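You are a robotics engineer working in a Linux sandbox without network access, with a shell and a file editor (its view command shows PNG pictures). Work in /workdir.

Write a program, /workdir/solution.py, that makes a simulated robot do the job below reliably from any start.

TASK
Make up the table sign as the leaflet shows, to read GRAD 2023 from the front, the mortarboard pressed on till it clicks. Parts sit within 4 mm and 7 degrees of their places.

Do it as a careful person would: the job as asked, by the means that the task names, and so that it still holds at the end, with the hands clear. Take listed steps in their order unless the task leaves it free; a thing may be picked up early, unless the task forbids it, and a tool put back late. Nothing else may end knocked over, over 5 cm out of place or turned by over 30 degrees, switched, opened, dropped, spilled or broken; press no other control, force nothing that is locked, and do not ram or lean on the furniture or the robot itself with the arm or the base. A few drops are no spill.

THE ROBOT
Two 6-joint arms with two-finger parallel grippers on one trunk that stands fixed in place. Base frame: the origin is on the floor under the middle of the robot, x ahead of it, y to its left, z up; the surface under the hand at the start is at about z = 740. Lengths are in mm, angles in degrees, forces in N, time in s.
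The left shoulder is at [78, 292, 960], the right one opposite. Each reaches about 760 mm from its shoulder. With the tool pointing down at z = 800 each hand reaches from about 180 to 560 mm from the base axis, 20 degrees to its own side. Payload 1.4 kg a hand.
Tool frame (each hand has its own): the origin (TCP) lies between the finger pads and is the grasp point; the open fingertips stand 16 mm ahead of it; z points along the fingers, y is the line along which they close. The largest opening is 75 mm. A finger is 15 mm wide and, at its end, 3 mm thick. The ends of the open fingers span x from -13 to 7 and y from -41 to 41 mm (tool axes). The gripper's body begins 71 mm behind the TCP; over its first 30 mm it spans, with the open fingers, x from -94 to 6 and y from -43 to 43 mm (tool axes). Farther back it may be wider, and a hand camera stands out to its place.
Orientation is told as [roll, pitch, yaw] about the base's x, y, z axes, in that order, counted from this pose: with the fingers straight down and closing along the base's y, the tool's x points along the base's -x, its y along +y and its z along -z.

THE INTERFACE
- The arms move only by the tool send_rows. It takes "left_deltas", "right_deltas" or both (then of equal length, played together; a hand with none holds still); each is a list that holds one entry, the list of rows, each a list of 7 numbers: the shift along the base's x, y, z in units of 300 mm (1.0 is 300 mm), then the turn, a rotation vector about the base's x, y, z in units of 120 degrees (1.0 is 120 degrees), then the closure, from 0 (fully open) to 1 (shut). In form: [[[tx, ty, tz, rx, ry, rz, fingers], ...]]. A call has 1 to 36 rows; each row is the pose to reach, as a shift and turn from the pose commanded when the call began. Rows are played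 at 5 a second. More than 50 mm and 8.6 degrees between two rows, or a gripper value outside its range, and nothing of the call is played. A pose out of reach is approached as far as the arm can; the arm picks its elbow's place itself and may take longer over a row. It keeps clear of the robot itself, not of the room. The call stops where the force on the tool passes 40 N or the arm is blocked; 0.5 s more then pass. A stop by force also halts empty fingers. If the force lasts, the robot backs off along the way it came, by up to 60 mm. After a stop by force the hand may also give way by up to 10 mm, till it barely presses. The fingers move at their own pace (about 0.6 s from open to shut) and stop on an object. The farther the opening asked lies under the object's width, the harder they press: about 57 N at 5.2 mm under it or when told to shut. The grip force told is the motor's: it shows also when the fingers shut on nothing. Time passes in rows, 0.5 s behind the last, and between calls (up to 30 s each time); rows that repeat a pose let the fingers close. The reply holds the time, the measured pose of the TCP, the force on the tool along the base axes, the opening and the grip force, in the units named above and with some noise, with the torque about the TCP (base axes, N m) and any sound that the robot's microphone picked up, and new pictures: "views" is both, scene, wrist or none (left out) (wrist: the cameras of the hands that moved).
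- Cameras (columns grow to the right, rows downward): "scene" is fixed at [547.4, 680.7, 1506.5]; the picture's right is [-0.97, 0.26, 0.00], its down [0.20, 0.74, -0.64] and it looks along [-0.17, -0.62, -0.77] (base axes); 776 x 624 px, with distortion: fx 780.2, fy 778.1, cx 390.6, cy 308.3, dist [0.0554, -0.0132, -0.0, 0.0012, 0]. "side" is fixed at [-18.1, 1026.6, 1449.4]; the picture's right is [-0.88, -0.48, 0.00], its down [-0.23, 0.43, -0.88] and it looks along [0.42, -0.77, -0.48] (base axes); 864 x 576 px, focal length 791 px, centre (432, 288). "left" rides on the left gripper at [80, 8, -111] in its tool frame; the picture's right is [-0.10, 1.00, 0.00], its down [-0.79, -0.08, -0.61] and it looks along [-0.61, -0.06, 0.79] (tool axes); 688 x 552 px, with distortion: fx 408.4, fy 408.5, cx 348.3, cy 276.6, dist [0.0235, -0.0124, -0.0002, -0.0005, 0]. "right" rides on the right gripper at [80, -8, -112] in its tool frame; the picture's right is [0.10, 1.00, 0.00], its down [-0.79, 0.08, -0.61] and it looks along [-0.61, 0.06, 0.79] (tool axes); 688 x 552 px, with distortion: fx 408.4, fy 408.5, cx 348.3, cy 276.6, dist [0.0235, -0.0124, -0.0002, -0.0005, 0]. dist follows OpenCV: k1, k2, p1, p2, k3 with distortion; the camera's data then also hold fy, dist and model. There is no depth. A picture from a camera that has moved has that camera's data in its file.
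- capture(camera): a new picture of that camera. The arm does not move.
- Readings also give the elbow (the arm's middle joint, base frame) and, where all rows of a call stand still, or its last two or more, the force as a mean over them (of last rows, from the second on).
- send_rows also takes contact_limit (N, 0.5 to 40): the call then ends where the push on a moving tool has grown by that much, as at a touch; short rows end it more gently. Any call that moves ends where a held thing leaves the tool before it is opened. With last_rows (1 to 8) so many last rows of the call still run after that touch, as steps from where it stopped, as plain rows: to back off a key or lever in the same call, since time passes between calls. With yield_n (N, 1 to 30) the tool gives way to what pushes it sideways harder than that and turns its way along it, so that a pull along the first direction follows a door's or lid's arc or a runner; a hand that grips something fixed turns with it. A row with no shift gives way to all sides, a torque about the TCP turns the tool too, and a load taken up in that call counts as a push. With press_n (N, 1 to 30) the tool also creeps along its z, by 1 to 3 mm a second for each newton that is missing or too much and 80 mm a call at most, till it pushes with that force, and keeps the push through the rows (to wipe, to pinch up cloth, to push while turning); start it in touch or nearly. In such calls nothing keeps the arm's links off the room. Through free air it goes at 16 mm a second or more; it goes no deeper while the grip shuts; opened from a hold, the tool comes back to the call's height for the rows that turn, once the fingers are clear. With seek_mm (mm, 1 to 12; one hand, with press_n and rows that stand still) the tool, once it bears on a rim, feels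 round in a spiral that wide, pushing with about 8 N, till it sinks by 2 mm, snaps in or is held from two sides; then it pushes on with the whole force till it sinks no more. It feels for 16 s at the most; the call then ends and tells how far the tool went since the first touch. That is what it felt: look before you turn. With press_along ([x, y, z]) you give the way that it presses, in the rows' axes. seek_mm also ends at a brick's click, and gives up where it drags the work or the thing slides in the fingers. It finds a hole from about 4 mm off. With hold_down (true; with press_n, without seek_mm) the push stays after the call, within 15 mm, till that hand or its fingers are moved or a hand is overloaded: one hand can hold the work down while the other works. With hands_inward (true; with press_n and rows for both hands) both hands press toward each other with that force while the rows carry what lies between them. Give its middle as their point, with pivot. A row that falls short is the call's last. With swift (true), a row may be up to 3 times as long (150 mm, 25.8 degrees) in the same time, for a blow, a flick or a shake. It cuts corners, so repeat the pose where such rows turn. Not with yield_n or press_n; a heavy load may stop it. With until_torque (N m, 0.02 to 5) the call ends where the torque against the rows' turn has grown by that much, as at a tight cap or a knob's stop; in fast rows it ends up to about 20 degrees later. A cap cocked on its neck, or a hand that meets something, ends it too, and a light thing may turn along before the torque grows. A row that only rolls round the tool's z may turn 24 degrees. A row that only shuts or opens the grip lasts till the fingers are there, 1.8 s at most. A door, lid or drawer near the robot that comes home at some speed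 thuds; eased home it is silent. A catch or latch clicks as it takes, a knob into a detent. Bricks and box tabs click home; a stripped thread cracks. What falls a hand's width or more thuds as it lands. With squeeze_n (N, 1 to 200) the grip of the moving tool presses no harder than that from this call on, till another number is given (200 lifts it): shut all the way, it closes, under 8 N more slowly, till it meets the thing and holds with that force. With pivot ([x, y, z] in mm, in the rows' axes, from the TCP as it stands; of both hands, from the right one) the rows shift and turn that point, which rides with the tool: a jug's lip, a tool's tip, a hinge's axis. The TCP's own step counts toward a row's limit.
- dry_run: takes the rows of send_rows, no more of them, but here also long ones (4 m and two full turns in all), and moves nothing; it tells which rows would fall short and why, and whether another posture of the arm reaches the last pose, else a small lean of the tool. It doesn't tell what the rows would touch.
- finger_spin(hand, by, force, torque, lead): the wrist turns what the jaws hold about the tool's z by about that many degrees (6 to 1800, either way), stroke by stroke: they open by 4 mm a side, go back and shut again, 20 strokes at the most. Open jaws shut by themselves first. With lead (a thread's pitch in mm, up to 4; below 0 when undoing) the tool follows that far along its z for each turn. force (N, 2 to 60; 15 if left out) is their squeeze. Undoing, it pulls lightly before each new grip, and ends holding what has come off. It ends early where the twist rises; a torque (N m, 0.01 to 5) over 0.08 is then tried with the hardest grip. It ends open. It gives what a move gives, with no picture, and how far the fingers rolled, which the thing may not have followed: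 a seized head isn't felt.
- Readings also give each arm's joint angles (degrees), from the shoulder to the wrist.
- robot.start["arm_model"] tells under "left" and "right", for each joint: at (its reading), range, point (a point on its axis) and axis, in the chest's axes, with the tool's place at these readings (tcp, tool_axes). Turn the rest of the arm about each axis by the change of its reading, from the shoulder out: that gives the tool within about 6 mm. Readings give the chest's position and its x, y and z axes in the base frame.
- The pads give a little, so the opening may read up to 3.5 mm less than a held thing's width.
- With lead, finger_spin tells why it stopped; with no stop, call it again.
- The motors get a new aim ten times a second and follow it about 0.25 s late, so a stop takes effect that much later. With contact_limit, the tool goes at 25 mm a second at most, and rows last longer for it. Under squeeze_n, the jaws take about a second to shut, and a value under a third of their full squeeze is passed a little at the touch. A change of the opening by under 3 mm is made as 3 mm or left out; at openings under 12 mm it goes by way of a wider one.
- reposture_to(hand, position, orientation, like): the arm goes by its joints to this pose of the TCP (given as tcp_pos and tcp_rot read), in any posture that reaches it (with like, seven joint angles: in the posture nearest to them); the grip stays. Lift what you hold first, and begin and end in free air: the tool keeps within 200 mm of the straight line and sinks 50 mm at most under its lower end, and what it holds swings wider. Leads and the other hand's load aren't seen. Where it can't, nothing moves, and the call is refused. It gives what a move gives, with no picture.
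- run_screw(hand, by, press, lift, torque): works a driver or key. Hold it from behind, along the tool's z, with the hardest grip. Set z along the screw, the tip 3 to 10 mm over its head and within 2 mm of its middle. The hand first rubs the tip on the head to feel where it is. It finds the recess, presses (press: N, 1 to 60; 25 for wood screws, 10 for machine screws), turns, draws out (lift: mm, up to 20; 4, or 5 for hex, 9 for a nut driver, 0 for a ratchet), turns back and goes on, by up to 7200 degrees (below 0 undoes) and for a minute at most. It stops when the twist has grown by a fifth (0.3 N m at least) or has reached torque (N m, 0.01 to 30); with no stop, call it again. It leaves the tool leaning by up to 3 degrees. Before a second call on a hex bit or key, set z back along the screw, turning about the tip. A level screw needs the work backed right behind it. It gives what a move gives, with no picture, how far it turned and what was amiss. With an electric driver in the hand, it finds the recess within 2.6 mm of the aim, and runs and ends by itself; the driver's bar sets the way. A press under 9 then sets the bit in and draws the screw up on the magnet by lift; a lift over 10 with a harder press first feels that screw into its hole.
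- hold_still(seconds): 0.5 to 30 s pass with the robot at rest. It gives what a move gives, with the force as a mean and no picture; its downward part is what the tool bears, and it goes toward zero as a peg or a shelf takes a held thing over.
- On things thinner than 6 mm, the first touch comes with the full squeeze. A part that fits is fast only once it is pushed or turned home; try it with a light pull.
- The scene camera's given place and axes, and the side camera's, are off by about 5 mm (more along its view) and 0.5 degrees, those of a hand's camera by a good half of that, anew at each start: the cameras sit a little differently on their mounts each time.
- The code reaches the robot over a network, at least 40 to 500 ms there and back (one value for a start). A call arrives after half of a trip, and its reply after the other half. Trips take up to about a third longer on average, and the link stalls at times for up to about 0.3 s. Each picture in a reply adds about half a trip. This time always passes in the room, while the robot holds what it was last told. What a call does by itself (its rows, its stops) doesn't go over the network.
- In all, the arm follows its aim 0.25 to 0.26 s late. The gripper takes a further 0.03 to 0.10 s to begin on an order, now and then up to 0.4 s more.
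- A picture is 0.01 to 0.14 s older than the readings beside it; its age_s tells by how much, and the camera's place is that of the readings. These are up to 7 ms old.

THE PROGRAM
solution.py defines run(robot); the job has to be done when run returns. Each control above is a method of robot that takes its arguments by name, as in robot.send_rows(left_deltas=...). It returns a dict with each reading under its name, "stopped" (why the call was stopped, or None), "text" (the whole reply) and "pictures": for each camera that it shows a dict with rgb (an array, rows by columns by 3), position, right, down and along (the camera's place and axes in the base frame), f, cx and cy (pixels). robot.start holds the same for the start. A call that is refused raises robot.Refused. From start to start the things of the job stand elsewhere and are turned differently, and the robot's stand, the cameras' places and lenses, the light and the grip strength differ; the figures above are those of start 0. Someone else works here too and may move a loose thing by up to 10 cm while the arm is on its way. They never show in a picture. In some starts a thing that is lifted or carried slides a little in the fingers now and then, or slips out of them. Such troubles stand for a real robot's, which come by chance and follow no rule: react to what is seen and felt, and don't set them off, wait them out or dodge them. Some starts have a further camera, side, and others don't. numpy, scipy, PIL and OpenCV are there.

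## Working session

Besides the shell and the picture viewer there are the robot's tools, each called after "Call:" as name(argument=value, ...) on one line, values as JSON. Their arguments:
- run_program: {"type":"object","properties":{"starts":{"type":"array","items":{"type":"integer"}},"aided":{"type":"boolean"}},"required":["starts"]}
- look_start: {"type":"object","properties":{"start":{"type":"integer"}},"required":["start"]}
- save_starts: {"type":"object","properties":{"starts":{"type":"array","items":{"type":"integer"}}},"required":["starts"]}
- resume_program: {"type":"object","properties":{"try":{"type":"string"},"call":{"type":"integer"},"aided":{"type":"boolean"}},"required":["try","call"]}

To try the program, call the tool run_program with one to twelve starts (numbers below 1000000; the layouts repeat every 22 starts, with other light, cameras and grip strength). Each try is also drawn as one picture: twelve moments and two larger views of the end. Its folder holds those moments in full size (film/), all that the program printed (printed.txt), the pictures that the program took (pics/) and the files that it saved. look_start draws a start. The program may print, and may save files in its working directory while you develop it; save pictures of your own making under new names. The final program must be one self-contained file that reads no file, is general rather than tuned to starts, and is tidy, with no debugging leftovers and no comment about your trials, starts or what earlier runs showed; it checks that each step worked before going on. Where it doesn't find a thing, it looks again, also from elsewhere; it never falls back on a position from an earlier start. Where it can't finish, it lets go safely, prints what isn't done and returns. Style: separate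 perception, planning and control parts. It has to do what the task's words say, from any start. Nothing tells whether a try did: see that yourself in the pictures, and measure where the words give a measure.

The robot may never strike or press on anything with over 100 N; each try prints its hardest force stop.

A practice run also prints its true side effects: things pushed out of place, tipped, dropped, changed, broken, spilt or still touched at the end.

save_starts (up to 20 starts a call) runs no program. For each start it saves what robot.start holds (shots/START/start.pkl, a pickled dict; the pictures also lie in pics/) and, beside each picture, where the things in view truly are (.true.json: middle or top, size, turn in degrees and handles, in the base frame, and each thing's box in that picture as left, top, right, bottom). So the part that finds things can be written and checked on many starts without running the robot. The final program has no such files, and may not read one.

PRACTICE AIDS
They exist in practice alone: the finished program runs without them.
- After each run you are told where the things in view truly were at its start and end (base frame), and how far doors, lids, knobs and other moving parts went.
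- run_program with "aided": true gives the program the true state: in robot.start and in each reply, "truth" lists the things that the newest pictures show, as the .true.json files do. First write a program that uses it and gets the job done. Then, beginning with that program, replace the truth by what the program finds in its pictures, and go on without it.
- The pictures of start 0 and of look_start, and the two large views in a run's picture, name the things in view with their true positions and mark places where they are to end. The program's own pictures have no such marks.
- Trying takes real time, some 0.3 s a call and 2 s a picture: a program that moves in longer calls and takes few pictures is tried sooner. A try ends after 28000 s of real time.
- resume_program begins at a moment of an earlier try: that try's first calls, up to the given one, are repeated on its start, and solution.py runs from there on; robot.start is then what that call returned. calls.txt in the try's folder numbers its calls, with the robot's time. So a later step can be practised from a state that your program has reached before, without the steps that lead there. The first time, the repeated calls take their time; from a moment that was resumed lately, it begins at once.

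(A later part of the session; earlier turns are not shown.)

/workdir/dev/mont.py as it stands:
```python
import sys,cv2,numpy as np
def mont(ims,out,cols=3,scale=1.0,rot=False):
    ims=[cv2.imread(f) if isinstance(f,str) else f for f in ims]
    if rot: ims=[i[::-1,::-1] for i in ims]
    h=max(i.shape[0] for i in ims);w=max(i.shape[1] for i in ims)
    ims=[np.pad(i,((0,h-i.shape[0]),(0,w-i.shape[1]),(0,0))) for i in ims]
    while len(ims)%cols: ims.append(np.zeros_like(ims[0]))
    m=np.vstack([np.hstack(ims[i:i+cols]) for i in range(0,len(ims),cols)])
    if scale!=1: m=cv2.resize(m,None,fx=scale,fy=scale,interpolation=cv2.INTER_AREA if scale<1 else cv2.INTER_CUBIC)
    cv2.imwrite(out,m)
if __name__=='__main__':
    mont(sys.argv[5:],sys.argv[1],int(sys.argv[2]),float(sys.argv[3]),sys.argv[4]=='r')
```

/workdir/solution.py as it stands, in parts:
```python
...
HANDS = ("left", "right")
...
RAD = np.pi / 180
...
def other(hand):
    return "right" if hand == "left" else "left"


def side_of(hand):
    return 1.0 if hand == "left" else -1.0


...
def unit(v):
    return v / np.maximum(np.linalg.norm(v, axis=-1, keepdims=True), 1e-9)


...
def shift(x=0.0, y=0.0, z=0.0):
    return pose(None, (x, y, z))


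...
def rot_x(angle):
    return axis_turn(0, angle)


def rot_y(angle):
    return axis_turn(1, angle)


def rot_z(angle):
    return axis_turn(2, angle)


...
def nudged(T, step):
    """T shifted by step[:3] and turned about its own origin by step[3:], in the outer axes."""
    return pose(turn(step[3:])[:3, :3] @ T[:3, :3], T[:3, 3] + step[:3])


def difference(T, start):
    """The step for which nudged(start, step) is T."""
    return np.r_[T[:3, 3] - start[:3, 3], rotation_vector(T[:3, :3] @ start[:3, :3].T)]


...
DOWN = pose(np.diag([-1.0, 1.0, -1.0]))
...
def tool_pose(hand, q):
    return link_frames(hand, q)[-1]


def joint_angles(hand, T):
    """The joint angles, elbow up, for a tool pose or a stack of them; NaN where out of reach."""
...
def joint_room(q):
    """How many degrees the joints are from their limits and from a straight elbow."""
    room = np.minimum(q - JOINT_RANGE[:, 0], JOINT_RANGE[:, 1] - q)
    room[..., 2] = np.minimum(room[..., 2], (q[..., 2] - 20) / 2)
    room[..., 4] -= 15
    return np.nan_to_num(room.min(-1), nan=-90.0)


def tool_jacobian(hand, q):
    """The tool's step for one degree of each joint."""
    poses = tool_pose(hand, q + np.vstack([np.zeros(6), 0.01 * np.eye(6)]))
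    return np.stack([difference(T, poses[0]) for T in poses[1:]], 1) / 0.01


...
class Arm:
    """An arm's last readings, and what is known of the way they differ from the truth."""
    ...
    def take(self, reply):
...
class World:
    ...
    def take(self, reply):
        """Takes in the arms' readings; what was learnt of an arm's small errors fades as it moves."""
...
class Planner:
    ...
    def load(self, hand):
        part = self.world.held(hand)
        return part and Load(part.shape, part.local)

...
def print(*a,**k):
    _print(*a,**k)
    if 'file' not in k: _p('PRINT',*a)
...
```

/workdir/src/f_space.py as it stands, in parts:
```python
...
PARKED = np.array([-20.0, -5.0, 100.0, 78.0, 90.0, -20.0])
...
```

```bash
cd /workdir; cat > dev/ex_guard.py <<'EOF'

import pickle,re
def run(robot):
    rng=np.random.default_rng(0);out=[]
    def go(h,T):
        robot.reposture_to(hand=h,position=T[:3,3].tolist(),orientation=Rotation.from_matrix((T@DOWN)[:3,:3]).as_euler('xyz',degrees=True).tolist())
    def rnd(lo,hi):
        return shift(*rng.uniform(lo,hi))@rot_z(rng.uniform(-150,150))@rot_y(-rng.uniform(-40,65))@rot_x(rng.uniform(-50,50))@DOWN
    def probe(h,base,T,d,oq,kind):
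        q0=joint_angles(h,base);q1=joint_angles(h,T)
        Ts=[tool_pose(h,q0+(q1-q0)*s) for s in np.linspace(0,1,7)[1:]]+[shift(*(d*k*6))@T for k in range(1,31)]
        ok=joint_room(joint_angles(h,np.array(Ts)))>3
        n=36 if ok.all() else ok.argmin()
        if n<20: return False
        Ts=Ts[:n];st=np.array([difference(t,base) for t in Ts])
        try: r=robot.dry_run(**{h+'_deltas':[np.c_[st[:,:3]/300,st[:,3:]/120,np.zeros(n)].tolist()]})
        except robot.Refused as e: return False
        out.append((kind,h,np.array(Ts),oq,r['text']));return True
    P={h:tool_pose(h,PARKED) for h in HANDS}
    for h in HANDS: go(h,P[h])
    for h in HANDS:
        n=0
        while n<110: n+=probe(h,P[h],rnd((290,-420,755),(340,420,1000)),-X,PARKED,'body')
    for k in range(8):
        h=HANDS[k%2];o=other(h)
        while True:
            T=rnd((350,-80,900),(450,80,960))
            if joint_room(joint_angles(o,T))>15 and T[2,2]<-0.5: break
        go(h,P[h]);go(o,T);n=0;oq=joint_angles(o,T)
        while n<35:
            S=rnd(T[:3,3]+(-100,side_of(h)*240-20,-60),T[:3,3]+(100,side_of(h)*240+20,120))
            n+=probe(h,P[h],S,unit(T[:3,3]+rng.uniform(-50,50,3)+(0,0,40)-S[:3,3]),oq,'arm')
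        go(o,P[o])
    pickle.dump(out,open('guard.pkl','wb'));print(out[3][-1][:700])
EOF
cat src/[abc]*.py src/f_space.py dev/ex_guard.py > solution.py
cat > dev/t_stiff.py <<'EOF'
exec(open('/workdir/dev/lib.py').read())
for d in sys.argv[1:]:
    M=pickle.load(open(d+'/moves.pkl','rb'));arms={h:Arm(h) for h in HANDS};exact={h:False for h in HANDS};E=[];Tq=[]
    for name,k,r,aims in M:
        for a in arms.values(): a.take(r)
        if name=='reposture_to': exact[k['hand']]=True;continue
        h='left' if 'left_deltas' in k else 'right';x=np.array(k[h+'_deltas'][0])[-1]
        if r['stopped'] or 'press_n' in k or any('out of reach' in key for key in r): exact[h]=False
        if not exact[h]: continue
        e=joint_angles(h,nudged(aims[h],np.r_[x[:3]*300,x[3:6]*120]))-arms[h].q
        J=tool_jacobian(h,arms[h].q);J=np.r_[J[:3]/RAD/1000,J[3:]]
        E.append(e);Tq.append(-J.T@np.r_[r[h+'_force'],r[h+'_wrist_torque']])
    E=np.array(E);Tq=np.array(Tq);K=(E*Tq).sum(0)/(E*E).sum(0)
    print(d,len(E),'Nm/deg',K.round(3).tolist(),'Nm/rad',K/RAD,'res',np.std(Tq-E*K,0))
EOF
python3 dev/t_stiff.py runs/009_start4 runs/010_start{1,2,4}
```

```text
runs/009_start4 219 Nm/deg [0.937, 0.62, 0.851, 0.165, 0.14, 0.062] Nm/rad [53.66 35.51 48.76  9.46  8.01  3.56] res [0.3  0.54 0.46 0.39 0.14 0.06]
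runs/010_start1 71 Nm/deg [0.478, 0.327, 0.887, 0.159, 0.055, 0.116] Nm/rad [27.41 18.71 50.84  9.11  3.14  6.67] res [0.28 0.39 0.48 0.42 0.12 0.07]
runs/010_start2 256 Nm/deg [0.342, 0.287, 0.585, 0.143, 0.157, 0.087] Nm/rad [19.58 16.43 33.54  8.21  8.97  5.01] res [0.3  0.41 0.51 0.41 0.15 0.06]
runs/010_start4 218 Nm/deg [0.245, 0.425, 0.818, -0.01, 0.11, 0.024] Nm/rad [14.06 24.34 46.87 -0.55  6.28  1.4 ] res [0.26 0.47 0.45 0.38 0.14 0.06]
```

Call:
run_program(starts=[0], aided=true)

```text
start 0: the program ran to its end; ended at 109 s after 526 calls; force stops 0; side effects: none; picture: runs/011_start0/film.png
truly, at the start (base frame, mm): sign plinth middle [482.0, 68.0, 779.0], turned -13.0 degrees; g-shaped letter middle [671.0, -337.0, 748.0], turned -71.0 degrees; r-shaped letter middle [591.0, 206.0, 748.0], turned -89.0 degrees; a-shaped letter middle [563.0, -223.0, 748.0], turned -84.0 degrees; d-shaped letter middle [630.0, 311.0, 748.0], turned -104.0 degrees; two-shaped numeral middle [575.0, -154.0, 748.0], turned -87.0 degrees; zero-shaped numeral middle [441.0, 313.0, 748.0], turned -62.0 degrees; two-shaped numeral middle [471.0, 231.0, 748.0], turned -109.0 degrees; three-shaped numeral middle [358.0, -300.0, 748.0], turned -63.0 degrees; mortarboard middle [516.0, -76.0, 751.0], turned 167.0 degrees
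truly, at the end (base frame, mm): sign plinth middle [482.0, 68.0, 779.0], turned -13.0 degrees; g-shaped letter middle [671.0, -337.0, 748.0], turned -71.0 degrees; r-shaped letter middle [591.0, 206.0, 748.0], turned -89.0 degrees; a-shaped letter middle [563.0, -223.0, 748.0], turned -84.0 degrees; d-shaped letter middle [630.0, 311.0, 748.0], turned -104.0 degrees; two-shaped numeral middle [575.0, -154.0, 748.0], turned -87.0 degrees; zero-shaped numeral middle [441.0, 313.0, 748.0], turned -62.0 degrees; two-shaped numeral middle [471.0, 231.0, 748.0], turned -109.0 degrees; three-shaped numeral middle [358.0, -300.0, 748.0], turned -63.0 degrees; mortarboard middle [516.0, -76.0, 751.0], turned 167.0 degrees
left hand would fall short: row 18, 19, 20, 21, 22, 23, 24, 25, 26, 27, 28, 29, 30, 31, 32, 33, 34, 35, 36 (row 18: the arm would meet the robot's body; short by 4.0 mm and 0.0 degrees; no clear posture reaches the last pose from here)
```

```bash
cd /workdir; ls; ls src dev runs; wc -l src/*.py; cat src/a_geometry.py src/c_robot.py
```

```text
dev
pics
runs
shots
solution.py
src
start0
dev:
arm.pkl
build.py
ex_guard.py
exlib.py
explore.py
find.txt
fit_arm.py
fit_cap.py
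fit_glyph.py
fit_grip.py
fit_plinth.py
fitcore.py
hooks.py
kin.py
lg.sh
lib.py
m.png
m2.png
mont.py
mounts.pkl
reg_arm.py
reg_fr.py
sheet0.png
sheet1.png
t1.py
t2.py
t3.py
t4.py
t5.py
t6.py
t7.py
t_cal.py
t_find.py
t_lag.py
t_map.py
t_oor.py
t_plan.py
t_stiff.py
t_view.py
tab.py

runs:
002_start1
004_start0
005_start0
006_start1
007_start1
008_start0
008_start2
008_start4
009_start4
010_start1
010_start2
010_start4
010_start9
011_start0

src:
a_geometry.py
b_shapes.py
c_robot.py
d_vision.py
e_world.py
f_space.py
g_plans.py
h_control.py
i_job.py
   174 src/a_geometry.py
   211 src/b_shapes.py
   192 src/c_robot.py
   293 src/d_vision.py
   463 src/e_world.py
   188 src/f_space.py
   359 src/g_plans.py
   173 src/h_control.py
   258 src/i_job.py
  2311 total
"""Make up the GRAD 2023 table sign.

The plinth is slid round to face the robot. Each character is picked up by its foot, passed
to the other hand, which takes it by its faces, and stood in its slot. The mortarboard is set
on its peg and pressed home. Every reach is guided by the hand cameras.

Lengths are in mm, angles in degrees, and a pose is a 4 x 4 matrix in the base frame.
"""
import collections
import functools
import itertools

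import cv2
import numpy as np
from scipy import ndimage
from scipy.sparse import csgraph
from scipy.spatial.transform import Rotation

# ======================================================================================
# Geometry
# ======================================================================================

HANDS = ("left", "right")
TABLE_Z = 740.0
RAD = np.pi / 180
X, Y, Z = np.eye(3)


def other(hand):
    return "right" if hand == "left" else "left"


def side_of(hand):
    return 1.0 if hand == "left" else -1.0


def wrap(angle):
    return (angle + 180.0) % 360.0 - 180.0


def unit(v):
    return v / np.maximum(np.linalg.norm(v, axis=-1, keepdims=True), 1e-9)


def pose(rotation=None, position=(0.0, 0.0, 0.0)):
    T = np.eye(4)
    if rotation is not None:
        T[:3, :3] = rotation
    T[:3, 3] = position
    return T


def shift(x=0.0, y=0.0, z=0.0):
    return pose(None, (x, y, z))


def turn(vector):
    """The pose that turns by a rotation vector."""
    return pose(cv2.Rodrigues(np.asarray(vector, float) * RAD)[0])


def axis_turn(axis, angle):
    """The pose that turns about a base axis; an array of angles gives a stack of poses."""
    angle = np.asarray(angle, float) * RAD
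    T = np.tile(np.eye(4), angle.shape + (1, 1))
    i, j = (axis + 1) % 3, (axis + 2) % 3
    T[..., i, i] = T[..., j, j] = np.cos(angle)
    T[..., j, i] = np.sin(angle)
    T[..., i, j] = -T[..., j, i]
    return T


def rot_x(angle):
    return axis_turn(0, angle)


def rot_y(angle):
    return axis_turn(1, angle)


def rot_z(angle):
    return axis_turn(2, angle)


def inverse(T):
    return np.linalg.inv(T)


def apply(T, points):
    """Points moved by a pose, or by each of a stack of poses."""
    offset = T[:3, 3] if T.ndim == 2 else T[:, None, :3, 3]
    return points @ np.swapaxes(T[..., :3, :3], -1, -2) + offset


def rotation_vector(R):
    return Rotation.from_matrix(R[:3, :3]).as_rotvec() / RAD


def nudged(T, step):
    """T shifted by step[:3] and turned about its own origin by step[3:], in the outer axes."""
    return pose(turn(step[3:])[:3, :3] @ T[:3, :3], T[:3, 3] + step[:3])


def difference(T, start):
    """The step for which nudged(start, step) is T."""
    return np.r_[T[:3, 3] - start[:3, 3], rotation_vector(T[:3, :3] @ start[:3, :3].T)]


def apart(T, start):
    """The distance and the angle between two poses."""
    step = difference(T, start)
    return np.linalg.norm(step[:3]), np.linalg.norm(step[3:])


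def between(start, end, share):
    return nudged(start, share * difference(end, start))


def heading(v):
    return np.arctan2(v[1], v[0]) / RAD


def cross_matrix(v):
    return np.array([[0, -v[2], v[1]], [v[2], 0, -v[0]], [-v[1], v[0], 0.0]])


def lever(offset):
    """Maps a step about one point to the same step about a point that lies offset from it."""
    A = np.eye(6)
    A[:3, 3:] = -cross_matrix(offset) * RAD
    return A


def in_axes(T):
    """Maps a step given in the axes of T to the outer axes."""
    return np.kron(np.eye(2), T[:3, :3])


def box_distance(points, low, high):
    gap = np.maximum(np.asarray(low) - points, points - np.asarray(high))
    return np.linalg.norm(np.maximum(gap, 0), axis=-1) + np.minimum(gap.max(axis=-1), 0)


def cylinder_distance(points, centre, radius, low, high):
    """Distance to a cylinder that stands along z."""
    radial = np.hypot(points[..., 0] - centre[0], points[..., 1] - centre[1])
    return box_distance(np.stack([radial, points[..., 2]], -1), (-radius, low), (radius, high))


def rod_distance(points, start, end, radius):
    axis = np.subtract(end, start)
    share = np.clip((points - start) @ axis / max(axis @ axis, 1e-9), 0, 1)
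    return np.linalg.norm(points - start - share[..., None] * axis, axis=-1) - radius


def lattice(low, high, step):
    """Points that fill a box from corner to corner, at most a step apart."""
    axes = [np.linspace(a, b, int(np.ceil((b - a) / step)) + 1) for a, b in zip(low, high)]
    return np.stack(np.meshgrid(*axes, indexing="ij"), -1).reshape(-1, len(axes))


def shell(low, high, step):
    """The points of a lattice that lie on the faces of its box."""
    points = lattice(low, high, step)
    return points[box_distance(points, low, high) > -1e-6]


def circle(centre, radius, corners=20):
    angles = np.arange(corners) * 2 * np.pi / corners
    return np.c_[np.cos(angles), np.sin(angles)] * radius + centre


def rectangle(x0, y0, x1, y1):
    return np.array([(x0, y0), (x1, y0), (x1, y1), (x0, y1)], float)


# ======================================================================================
# Models: the arms and their grippers
# ======================================================================================

DOWN = pose(np.diag([-1.0, 1.0, -1.0]))
FULL_OPENING = 75.0
JOINT_RANGE = np.array([(-148, 173), (-88, 118), (2, 175), (-88, 88), (2, 178), (-118, 118)], float)
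PLAY = np.array([0.15, 0.05, 0, 0, 0, 0])
UPPER_ARM, FOREARM, WRIST_LINK = 264.0, (245.0, 0.0, 60.0), 74.0
WRIST_TO_TOOL = np.array([44.0, 0.0, 166.3])

# A finger from its root to its tip: z, its thickness there, and the x of its back edge.
FINGER = np.array([(-66, 25, -94), (-53, 25, -94), (-40, 19.5, -60), (-28, 14.3, -42),
                   (-12, 7.4, -30), (3.5, 4.7, -19), (16, 2.5, -7)], float)
FINGER_FRONT = 7.0
PALM = ((-94, -43, -101), (6, 43, -66))
# The gripper's motor, the camera's stalk and the camera: two ends and a radius each.
GRIPPER_RODS = [((-44, 0, -110), (-44, 0, -166), 32), ((-20, 0, -125), (85, 0, -122), 10),
                ((87, -8, -120), (87, 8, -120), 17)]
LINK_RADII = (45, 40, 46)


def link_frames(hand, q):
    """The poses of shoulder, elbow, forearm's end, wrist and tool at these joint angles."""
    s = side_of(hand)
    q = np.moveaxis(np.asarray(q, float), -1, 0)
    shoulder = shift(60, 300 * s, 960) @ rot_z(-s * q[0]) @ shift(20) @ rot_y(q[1])
    elbow = shoulder @ shift(z=UPPER_ARM) @ rot_y(q[2] - 90)
    end = elbow @ shift(*FOREARM) @ rot_y(q[3] - 90)
    wrist = end @ shift(z=-WRIST_LINK) @ rot_x(s * (q[4] - 90)) @ rot_z(s * q[5]) @ DOWN
    return np.stack([shoulder, elbow, end, wrist, wrist @ shift(*WRIST_TO_TOOL)])


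def tool_pose(hand, q):
    return link_frames(hand, q)[-1]


def joint_angles(hand, T):
    """The joint angles, elbow up, for a tool pose or a stack of them; NaN where out of reach."""
    s = side_of(hand)
    wrist = T[..., :3, 3] - T[..., :3, :3] @ WRIST_TO_TOOL - (60, 300 * s, 960)
    swing = np.arctan2(wrist[..., 1], wrist[..., 0]) / RAD
    M = rot_z(-swing) @ T @ DOWN
    pitch = np.arctan2(M[..., 0, 2], M[..., 2, 2])
    out = np.hypot(wrist[..., 0], wrist[..., 1]) - 20 + WRIST_LINK * np.sin(pitch)
    up = wrist[..., 2] + WRIST_LINK * np.cos(pitch)
    fore = np.linalg.norm(FOREARM)
    cosine = (out ** 2 + up ** 2 - UPPER_ARM ** 2 - fore ** 2) / (2 * UPPER_ARM * fore)
    bend = np.arccos(np.where(abs(cosine) <= 1, cosine, np.nan))
    lean = np.arctan2(out, up) - np.arctan2(fore * np.sin(bend), UPPER_ARM + fore * cosine)
    elbow = bend + np.arctan2(FOREARM[2], FOREARM[0])
    return np.stack([-s * swing, lean / RAD, elbow / RAD, wrap((pitch - lean - elbow) / RAD + 180),
                     90 - s * np.arcsin(np.clip(M[..., 1, 2], -1, 1)) / RAD,
                     s * np.arctan2(M[..., 1, 0], M[..., 1, 1]) / RAD], -1)


def joint_room(q):
    """How many degrees the joints are from their limits and from a straight elbow."""
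    room = np.minimum(q - JOINT_RANGE[:, 0], JOINT_RANGE[:, 1] - q)
    room[..., 2] = np.minimum(room[..., 2], (q[..., 2] - 20) / 2)
    room[..., 4] -= 15
    return np.nan_to_num(room.min(-1), nan=-90.0)


def tool_jacobian(hand, q):
    """The tool's step for one degree of each joint."""
    poses = tool_pose(hand, q + np.vstack([np.zeros(6), 0.01 * np.eye(6)]))
    return np.stack([difference(T, poses[0]) for T in poses[1:]], 1) / 0.01


def gravity_levers(hand, q):
    """How far the gripper's weight rises with each joint, in units of 200 mm a radian."""
    moved = np.asarray(q)[..., None, :] + np.vstack([np.zeros(6), np.eye(6)])
    height = (tool_pose(hand, moved) @ (-40, 0, -110, 1))[..., 2]
    return (height[..., 1:] - height[..., :1]) / RAD / 200


def gripper_shape(opening):
    def distance(points):
        x, y, z = np.moveaxis(points, -1, 0)
        out = abs(y) - opening / 2
        thickness, back = (np.interp(z, FINGER[:, 0], FINGER[:, i]) for i in (1, 2))
        gaps = np.stack([np.maximum(-out, 0.92 * (out - thickness)),
                         np.maximum(x - FINGER_FRONT, 0.7 * (back - x)),
                         np.maximum(z - FINGER[-1, 0], FINGER[0, 0] - z)], -1)
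        fingers = np.linalg.norm(np.maximum(gaps, 0), axis=-1) + np.minimum(gaps.max(-1), 0)
        return np.minimum.reduce([fingers, box_distance(points, *PALM)]
                                 + [rod_distance(points, *rod) for rod in GRIPPER_RODS])

    return Shape((-94, -63, -200), (105, 63, 16), distance)


@functools.lru_cache(None)
def gripper_balls(opening):
    """Balls that cover a gripper, as rows of centre and radius; the fingers' come first."""
    balls = []
    for z in (16, 10, 3.5, -4, -12, -20, -28, -40, -53, -66):
        thickness, back = (np.interp(z, FINGER[:, 0], FINGER[:, i]) for i in (1, 2))
        for x in lattice([back], [FINGER_FRONT], 12 if z > -30 else 25)[:, 0]:
            balls += [(x, sign * (opening / 2 + out), z, 0)
                      for sign in (-1, 1) for out in (0, thickness)]
    balls += [(*point, 0) for point in shell(*PALM, 26)]
    for start, end, radius in GRIPPER_RODS:
        count = int(np.linalg.norm(np.subtract(end, start)) / radius) + 2
        balls += [(*point, radius) for point in np.linspace(start, end, count)]
    return np.array(balls, float)


def finger_outline(hand, opening):
    """The straight pieces of the fingers' outline as their own camera sees it."""
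    half, front = opening / 2, 6.6
    lines = []
    for sign, root in ((-1, [(25.1, -53.4), (25.1, -61.5)]), (1, [(21.6, -46)])):
        outer = [(front, sign * (half + out), z) for out, z in [(2.5, 16), (7.4, -11.7)] + root]
        inner = [(x, sign * (half + 0.7), z) for x, z in ((-6.5, 17.3), (-19, 3.5), (-38.6, -28))]
        lines += list(zip(outer, outer[1:])) + list(zip(inner, inner[1:]))
    lines.append(((front - 2, -half - 25.1, -61.5), (front - 25, -half - 25.1, -61.5)))
    lines.append(((front, half - 30, -63.4), (front, half - 12, -63.4)))
    return np.array(lines) * (1, side_of(hand), 1)


def gripper_screens(hand, opening):
    """Sets of points whose convex hulls hide what the gripper hides from its own camera."""
    half = opening / 2
    screens = [shell((-94, -46, -85), (8, 46, -67), 20),
               shell((-30, half - 38, -72), (7, half + 26, -63), 20)]
    for sign in (-1, 1):
        for pair in zip(FINGER, FINGER[1:]):
            screens.append([(x, sign * (half + out), z) for z, thickness, back in pair
                            for x in (FINGER_FRONT, back) for out in (0, thickness)])
    return [np.array(screen) * (1, side_of(hand), 1) for screen in screens]


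class Arm:
    """An arm's last readings, and what is known of the way they differ from the truth."""

    def __init__(self, hand):
        self.hand = hand
        self.offsets = np.zeros(6)
        self.flex = np.array([0, -0.22, -0.07, -0.7, -1.05, 0])
        self.base = shift(450, 0, TABLE_Z)
        self.wander = np.zeros(6)
        self.play = np.zeros(6)
        self.q = self.read = self.opening = self.force = None

    def take(self, reply):
        turned = Rotation.from_euler("xyz", reply[self.hand + "_tcp_rot"], degrees=True)
        self.read = pose(turned.as_matrix(), reply[self.hand + "_tcp_pos"]) @ DOWN
        told = np.delete(reply[self.hand + "_joint angles"], 2)
        exact = joint_angles(self.hand, self.read)
        q = exact if np.all(abs(exact - told) < 1) else told
        if self.q is not None:
            self.play = np.clip(self.play - (q - self.q), -PLAY, PLAY)
        self.q = q
        self.opening = reply[self.hand + "_width"]
        self.force = np.array(reply[self.hand + "_force"])

    @property
    def stand(self):
        return self.base @ shift(-450, 0, -TABLE_Z)

    def slack(self, q):
        return self.offsets + self.flex * gravity_levers(self.hand, q)

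    def frames(self, q):
        """The true link frames at these joint readings."""
        return self.stand @ link_frames(self.hand, q + self.slack(q))

    def angles(self, T):
        """The joint readings at which the tool truly has this pose, or these poses."""
        q = joint_angles(self.hand, inverse(self.stand) @ T)
        return q - self.slack(q - self.offsets)

    @property
    def pose(self):
        """The true pose of the tool now."""
        true = self.stand @ tool_pose(self.hand, self.q + self.slack(self.q) + self.play)
        return nudged(true @ inverse(tool_pose(self.hand, self.q)) @ self.read, self.wander)

    def bodies(self, q=None):
        """The gripper and the links as shapes with their poses, now or at other readings."""
        frames = self.frames(self.q if q is None else q)
        joints = frames[:4, :3, 3]

        def distance(points):
            return np.minimum.reduce([rod_distance(points, a, b, radius) for a, b, radius
                                      in zip(joints, joints[1:], LINK_RADII)])

        return [(gripper_shape(self.opening), self.pose if q is None else frames[-1]),
                (Shape(joints.min(0) - 46, joints.max(0) + 46, distance), np.eye(4))]
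```

```bash
cd /workdir; cat src/b_shapes.py
```

```text
# ======================================================================================
# Models: the parts of the kit
# ======================================================================================

GOLD, WHITE, NAVY, BLACK = range(4)
CREASE, FOLD, SMOOTH = range(3)

FOOT = 15.0
HALF_THICKNESS = 8.0
LOWER_TIER, UPPER_TIER = 24.0, 78.0
PEG = (104.0, -36.0)
POST_TOP, PIN_TOP = 40.0, 53.5
BOARD, BOARD_LOW, BOARD_TOP, BUTTON_TOP, CROWN = 27.0, 16.5, 20.5, 22.0, 18.0

# Outlines over the foot, seen from the front, with the matter on their left.
OUTLINES = {
    "G": [[(-14.5, 15), (14.5, 15), (26, 26.8), (26, 53.4), (-2.8, 53.4), (-2.8, 41.3),
           (14, 41.3), (14, 31.6), (9.5, 27), (-9.5, 27), (-14, 31.6), (-14, 70.4), (-9.3, 75),
           (9.3, 75), (14, 70.4), (14, 60.5), (26, 60.5), (26, 75.1), (14.5, 87), (-14.5, 87),
           (-26, 75.1), (-26, 26.8)]],
    "R": [[(-26, 15), (-14, 15), (-14, 43.8), (5.7, 43.8), (14, 36.2), (14, 15), (26, 15),
           (26, 41.6), (18.9, 48.1), (26, 54.6), (26, 75.2), (14.6, 87), (-26, 87)],
          [(-14, 55.8), (-14, 75), (9.5, 75), (14, 70.1), (14, 59.6), (9.9, 55.8)]],
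    "A": [[(-26, 15), (-14, 15), (-14, 40.2), (14, 40.2), (14, 15), (26, 15), (26, 70.1),
           (10.7, 87), (-10.7, 87), (-26, 70.1)],
          [(-14, 52.2), (-14, 65.6), (-5.4, 75), (5.4, 75), (14, 65.6), (14, 52.2)]],
    "D": [[(-26, 15), (10.5, 15), (26, 30.5), (26, 71.5), (10.5, 87), (-26, 87)],
          [(-14, 27), (-14, 75), (5.6, 75), (14, 66.6), (14, 35.4), (5.6, 27)]],
    "2": [[(-18, 15), (18, 15), (18, 24), (-9, 24), (-9, 27.6), (18, 43.2), (18, 56.6), (10, 65),
           (-10, 65), (-18, 56.6), (-18, 47.8), (-9, 47.8), (-9, 53.1), (-6.1, 56), (6.1, 56),
           (9, 53.1), (9, 48.4), (-18, 32.8)]],
    "0": [[(-10, 15), (10, 15), (18, 23.5), (18, 56.5), (10, 65), (-10, 65), (-18, 56.5),
           (-18, 23.5)],
          [(-9, 27), (-9, 53), (-6.1, 56), (6.1, 56), (9, 53), (9, 27), (6.1, 24), (-6.1, 24)]],
    "3": [[(-10, 15), (10, 15), (18, 23.5), (18, 37), (15, 40), (18, 43), (18, 56.5), (10, 65),
           (-10, 65), (-18, 56.5), (-18, 49.5), (-9, 49.5), (-9, 53.1), (-6.1, 56), (6.1, 56),
           (9, 53.1), (9, 47.1), (6, 44.5), (-6, 44.5), (-6, 35.5), (6, 35.5), (9, 33), (9, 27),
           (6.1, 24), (-6.1, 24), (-9, 27), (-9, 30.5), (-18, 30.5), (-18, 23.5)]],
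}

# The leaflet's steps in their order: the kind of part, and its seat in the plinth's frame.
# That frame lies under the plinth's middle; x runs along the rows and y to the back.
SEATS = ([(kind, shift(-99 + 66 * i, 30, UPPER_TIER - FOOT)) for i, kind in enumerate("GRAD")]
         + [(kind, shift(-109 + 50 * i, -30, LOWER_TIER - FOOT)) for i, kind in enumerate("2023")]
         + [("cap", shift(*PEG, POST_TOP))])


class Shape:
    """A rigid body: its edges, its distance function, its paint and the ways it can rest.

    An edge is a row of two ends, the normals of its two faces, its kind and its rounding.
    """

    def __init__(self, low, high, distance, edges=(), paint=None, rests=(np.eye(4),)):
        self.low, self.high = np.array(low, float), np.array(high, float)
        self.centre = (self.low + self.high) / 2
        self.radius = np.linalg.norm(self.high - self.centre)
        self.distance, self.edges, self.paint, self.rests = distance, np.array(edges), paint, rests

    def grain(self):
        return max(2.0, self.radius / 35)

    def surface(self):
        """Points all over the body, with their normals."""
        points = lattice(self.low - 0.3, self.high + 0.3, 0.7 * self.grain)
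        gap = self.distance(points)
        near = abs(gap) < 0.4 * self.grain
        points, gap = points[near], gap[near]
        normals = unit(np.stack([self.distance(points + 0.3 * axis)
                                 - self.distance(points - 0.3 * axis) for axis in (X, Y, Z)], 1))
        return points - gap[:, None] * normals, normals

    def paints(self):
        return self.paint(self.surface[0])

    def hull(self):
        return shell(self.low, self.high, self.radius / 4)

    def resting(self, turned, x=0.0, y=0.0):
        """The pose, turned as given, in which the body lies on the table with its middle at x, y."""
        T = pose(turned[:3, :3])
        middle = apply(T, self.centre)
        return shift(x - middle[0], y - middle[1], TABLE_Z - apply(T, self.hull)[:, 2].min()) @ T


def prism_edges(outline, low, high, rounding=0.0, smooth=False, ends=(-1, 1)):
    """The edges of an outline that is drawn out along z."""
    edges = []
    sides = np.roll(outline, -1, 0) - outline
    normals = np.c_[unit(sides[:, ::-1] * (1, -1)), np.zeros(len(sides))]
    for i, (corner, side) in enumerate(zip(outline, sides)):
        for end in ends:
            z = low if end < 0 else high
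            edges.append(np.r_[corner, z, corner + side, z, end * Z, normals[i], CREASE, rounding])
        convex = np.cross(normals[i - 1], normals[i])[2] > 0
        kind = SMOOTH if smooth else CREASE if convex else FOLD
        edges.append(np.r_[corner, low, corner, high, normals[i - 1], normals[i], kind,
                           rounding * (kind == CREASE)])
    return edges


def turned_edges(T, edges):
    edges = np.array(edges)
    vectors = edges[:, :12].reshape(-1, 3) @ T[:3, :3].T
    return list(np.c_[vectors.reshape(-1, 12), edges[:, 12:]])


def character_shape(kind, rounding=0.3):
    """A letter or numeral that stands on its foot at the origin and faces -y."""
    outlines = [np.array(outline, float) for outline in OUTLINES[kind]]
    half, height = outlines[0].max(0)
    foot = np.array([(1.5 - half, 0), (half - 1.5, 0), (half, 1.5), (half, FOOT), (-half, FOOT),
                     (-half, 1.5)])
    edges = [edge for outline in outlines + [foot]
             for edge in prism_edges(outline, -HALF_THICKNESS, HALF_THICKNESS, rounding)]

    margin, scale = np.array([60.0, 40.0]), 4
    face = np.zeros((170 * scale, 120 * scale), np.uint8)
    for polygons in (outlines, [foot]):
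        cv2.fillPoly(face, [np.round((p + margin) * scale).astype(np.int32) for p in polygons], 1)
    field = (ndimage.distance_transform_edt(1 - face) - ndimage.distance_transform_edt(face)
             + face) / scale

    def distance(points):
        cells = (points[..., [2, 0]] + margin[::-1]) * scale
        across = ndimage.map_coordinates(field, np.moveaxis(cells, -1, 0), order=1, mode="nearest")
        through = abs(points[..., 1]) - HALF_THICKNESS
        return (np.hypot(np.maximum(across, 0), np.maximum(through, 0))
                + np.minimum(np.maximum(across, through), 0))

    colour = GOLD if kind.isalpha() else WHITE
    rests = (rot_x(-90), rot_x(90), np.eye(4), rot_y(90), rot_y(-90), rot_y(180))
    return Shape((-half, -HALF_THICKNESS, 0), (half, HALF_THICKNESS, height), distance,
                 turned_edges(rot_x(90), edges),
                 lambda points: np.where(points[:, 2] < FOOT + 0.1, NAVY, colour), rests)


def cap_shape():
    """The mortarboard, standing on its crown with the tassel toward -y."""
    edges = (prism_edges(rectangle(-BOARD, -BOARD, BOARD, BOARD), BOARD_LOW, BOARD_TOP, 0.9)
             + prism_edges(circle((0, 0), CROWN), 0, BOARD_LOW, smooth=True, ends=(-1,))
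             + prism_edges(circle((0, 0), 4.0, 10), BOARD_TOP, BUTTON_TOP, smooth=True, ends=(1,)))
    cord = [((0, -4, 21), (0, -28, 21), 0.9), ((0, -28.5, 13), (0, -28.5, 5), 2.5)]

    def trim(points):
        return np.minimum.reduce([cylinder_distance(points, (0, 0), 4.0, BOARD_TOP, BUTTON_TOP)]
                                 + [rod_distance(points, *rod) for rod in cord])

    def distance(points):
        board = box_distance(points, (-BOARD, -BOARD, BOARD_LOW), (BOARD, BOARD, BOARD_TOP))
        return np.minimum.reduce([board, cylinder_distance(points, (0, 0), CROWN, 0, BOARD_TOP),
                                  trim(points)])

    return Shape((-BOARD, -BOARD - 4, 0), (BOARD, BOARD + 4, BUTTON_TOP), distance, edges,
                 lambda points: np.where(trim(points) < 0.3, GOLD, BLACK), (np.eye(4), rot_x(180)))


def plinth_shape(rounding=0.6):
    """The stepped plinth with its eight slots and its peg."""
    profile = np.array([(-60, 2), (60, 2), (60, UPPER_TIER), (0, UPPER_TIER), (0, LOWER_TIER),
                        (-60, LOWER_TIER)], float)
    edges = turned_edges(pose(np.c_[Y, Z, X]), prism_edges(profile, -145, 145, rounding))
    edges += prism_edges(circle(PEG, 9), LOWER_TIER, POST_TOP, smooth=True)
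    edges += prism_edges(circle(PEG, 5, 12), POST_TOP, PIN_TOP - 2, smooth=True, ends=())
    slots = []
    for kind, seat in SEATS[:8]:
        size = np.array([max(OUTLINES[kind][0])[0] + 0.3, HALF_THICKNESS + 0.3])
        middle, floor = seat[:2, 3], seat[2, 3]
        slots.append((np.r_[middle - size, floor], np.r_[middle + size, floor + FOOT + 5]))
        for inward, a, b in zip((Y, -X, -Y, X), range(4), (1, 2, 3, 0)):
            slope = unit(inward + Z)
            for grow, z, faces, kind in ((1, FOOT, (Z, slope), CREASE), (0, 0, (Z, inward), FOLD),
                                         (0, FOOT - 1, (slope, inward), CREASE)):
                corners = rectangle(*(middle - size - grow), *(middle + size + grow))
                edges.append(np.r_[corners[a], floor + z, corners[b], floor + z, *faces, kind, 0])
    lows, highs = np.array(slots).transpose(1, 0, 2)

    def peg(points):
        return np.minimum(cylinder_distance(points, PEG, 9, LOWER_TIER, POST_TOP),
                          cylinder_distance(points, PEG, 4.8, LOWER_TIER, PIN_TOP))

    def distance(points):
        gap = np.minimum(box_distance(points, (-145, -60, 2), (145, 60, LOWER_TIER)),
                         box_distance(points, (-145, 0, 2), (145, 60, UPPER_TIER)))
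        near = gap < 9
        gap[near] = np.maximum(gap[near], -box_distance(points[near, None], lows, highs).min(-1))
        return np.minimum(gap, peg(points))

    return Shape((-145, -60, 0), (145, 60, UPPER_TIER), distance, edges,
                 lambda points: np.where(peg(points) < 0.5, GOLD, NAVY))


def leaflet_shape():
    """The leaflet's stand: its lower edge lies along y, and it leans back toward +x."""
    def distance(points):
        board = box_distance(apply(rot_y(-30), points), (0, -210, 0), (2, 210, 297))
        return np.minimum(board, box_distance(points, (0, -210, 0), (190, 210, 2)))

    return Shape((0, -210, 0), (190, 210, 260), distance)


@functools.lru_cache(None)
def shape_of(kind):
    makers = {"plinth": plinth_shape, "cap": cap_shape, "leaflet": leaflet_shape}
    return makers[kind]() if kind in makers else character_shape(kind)
```

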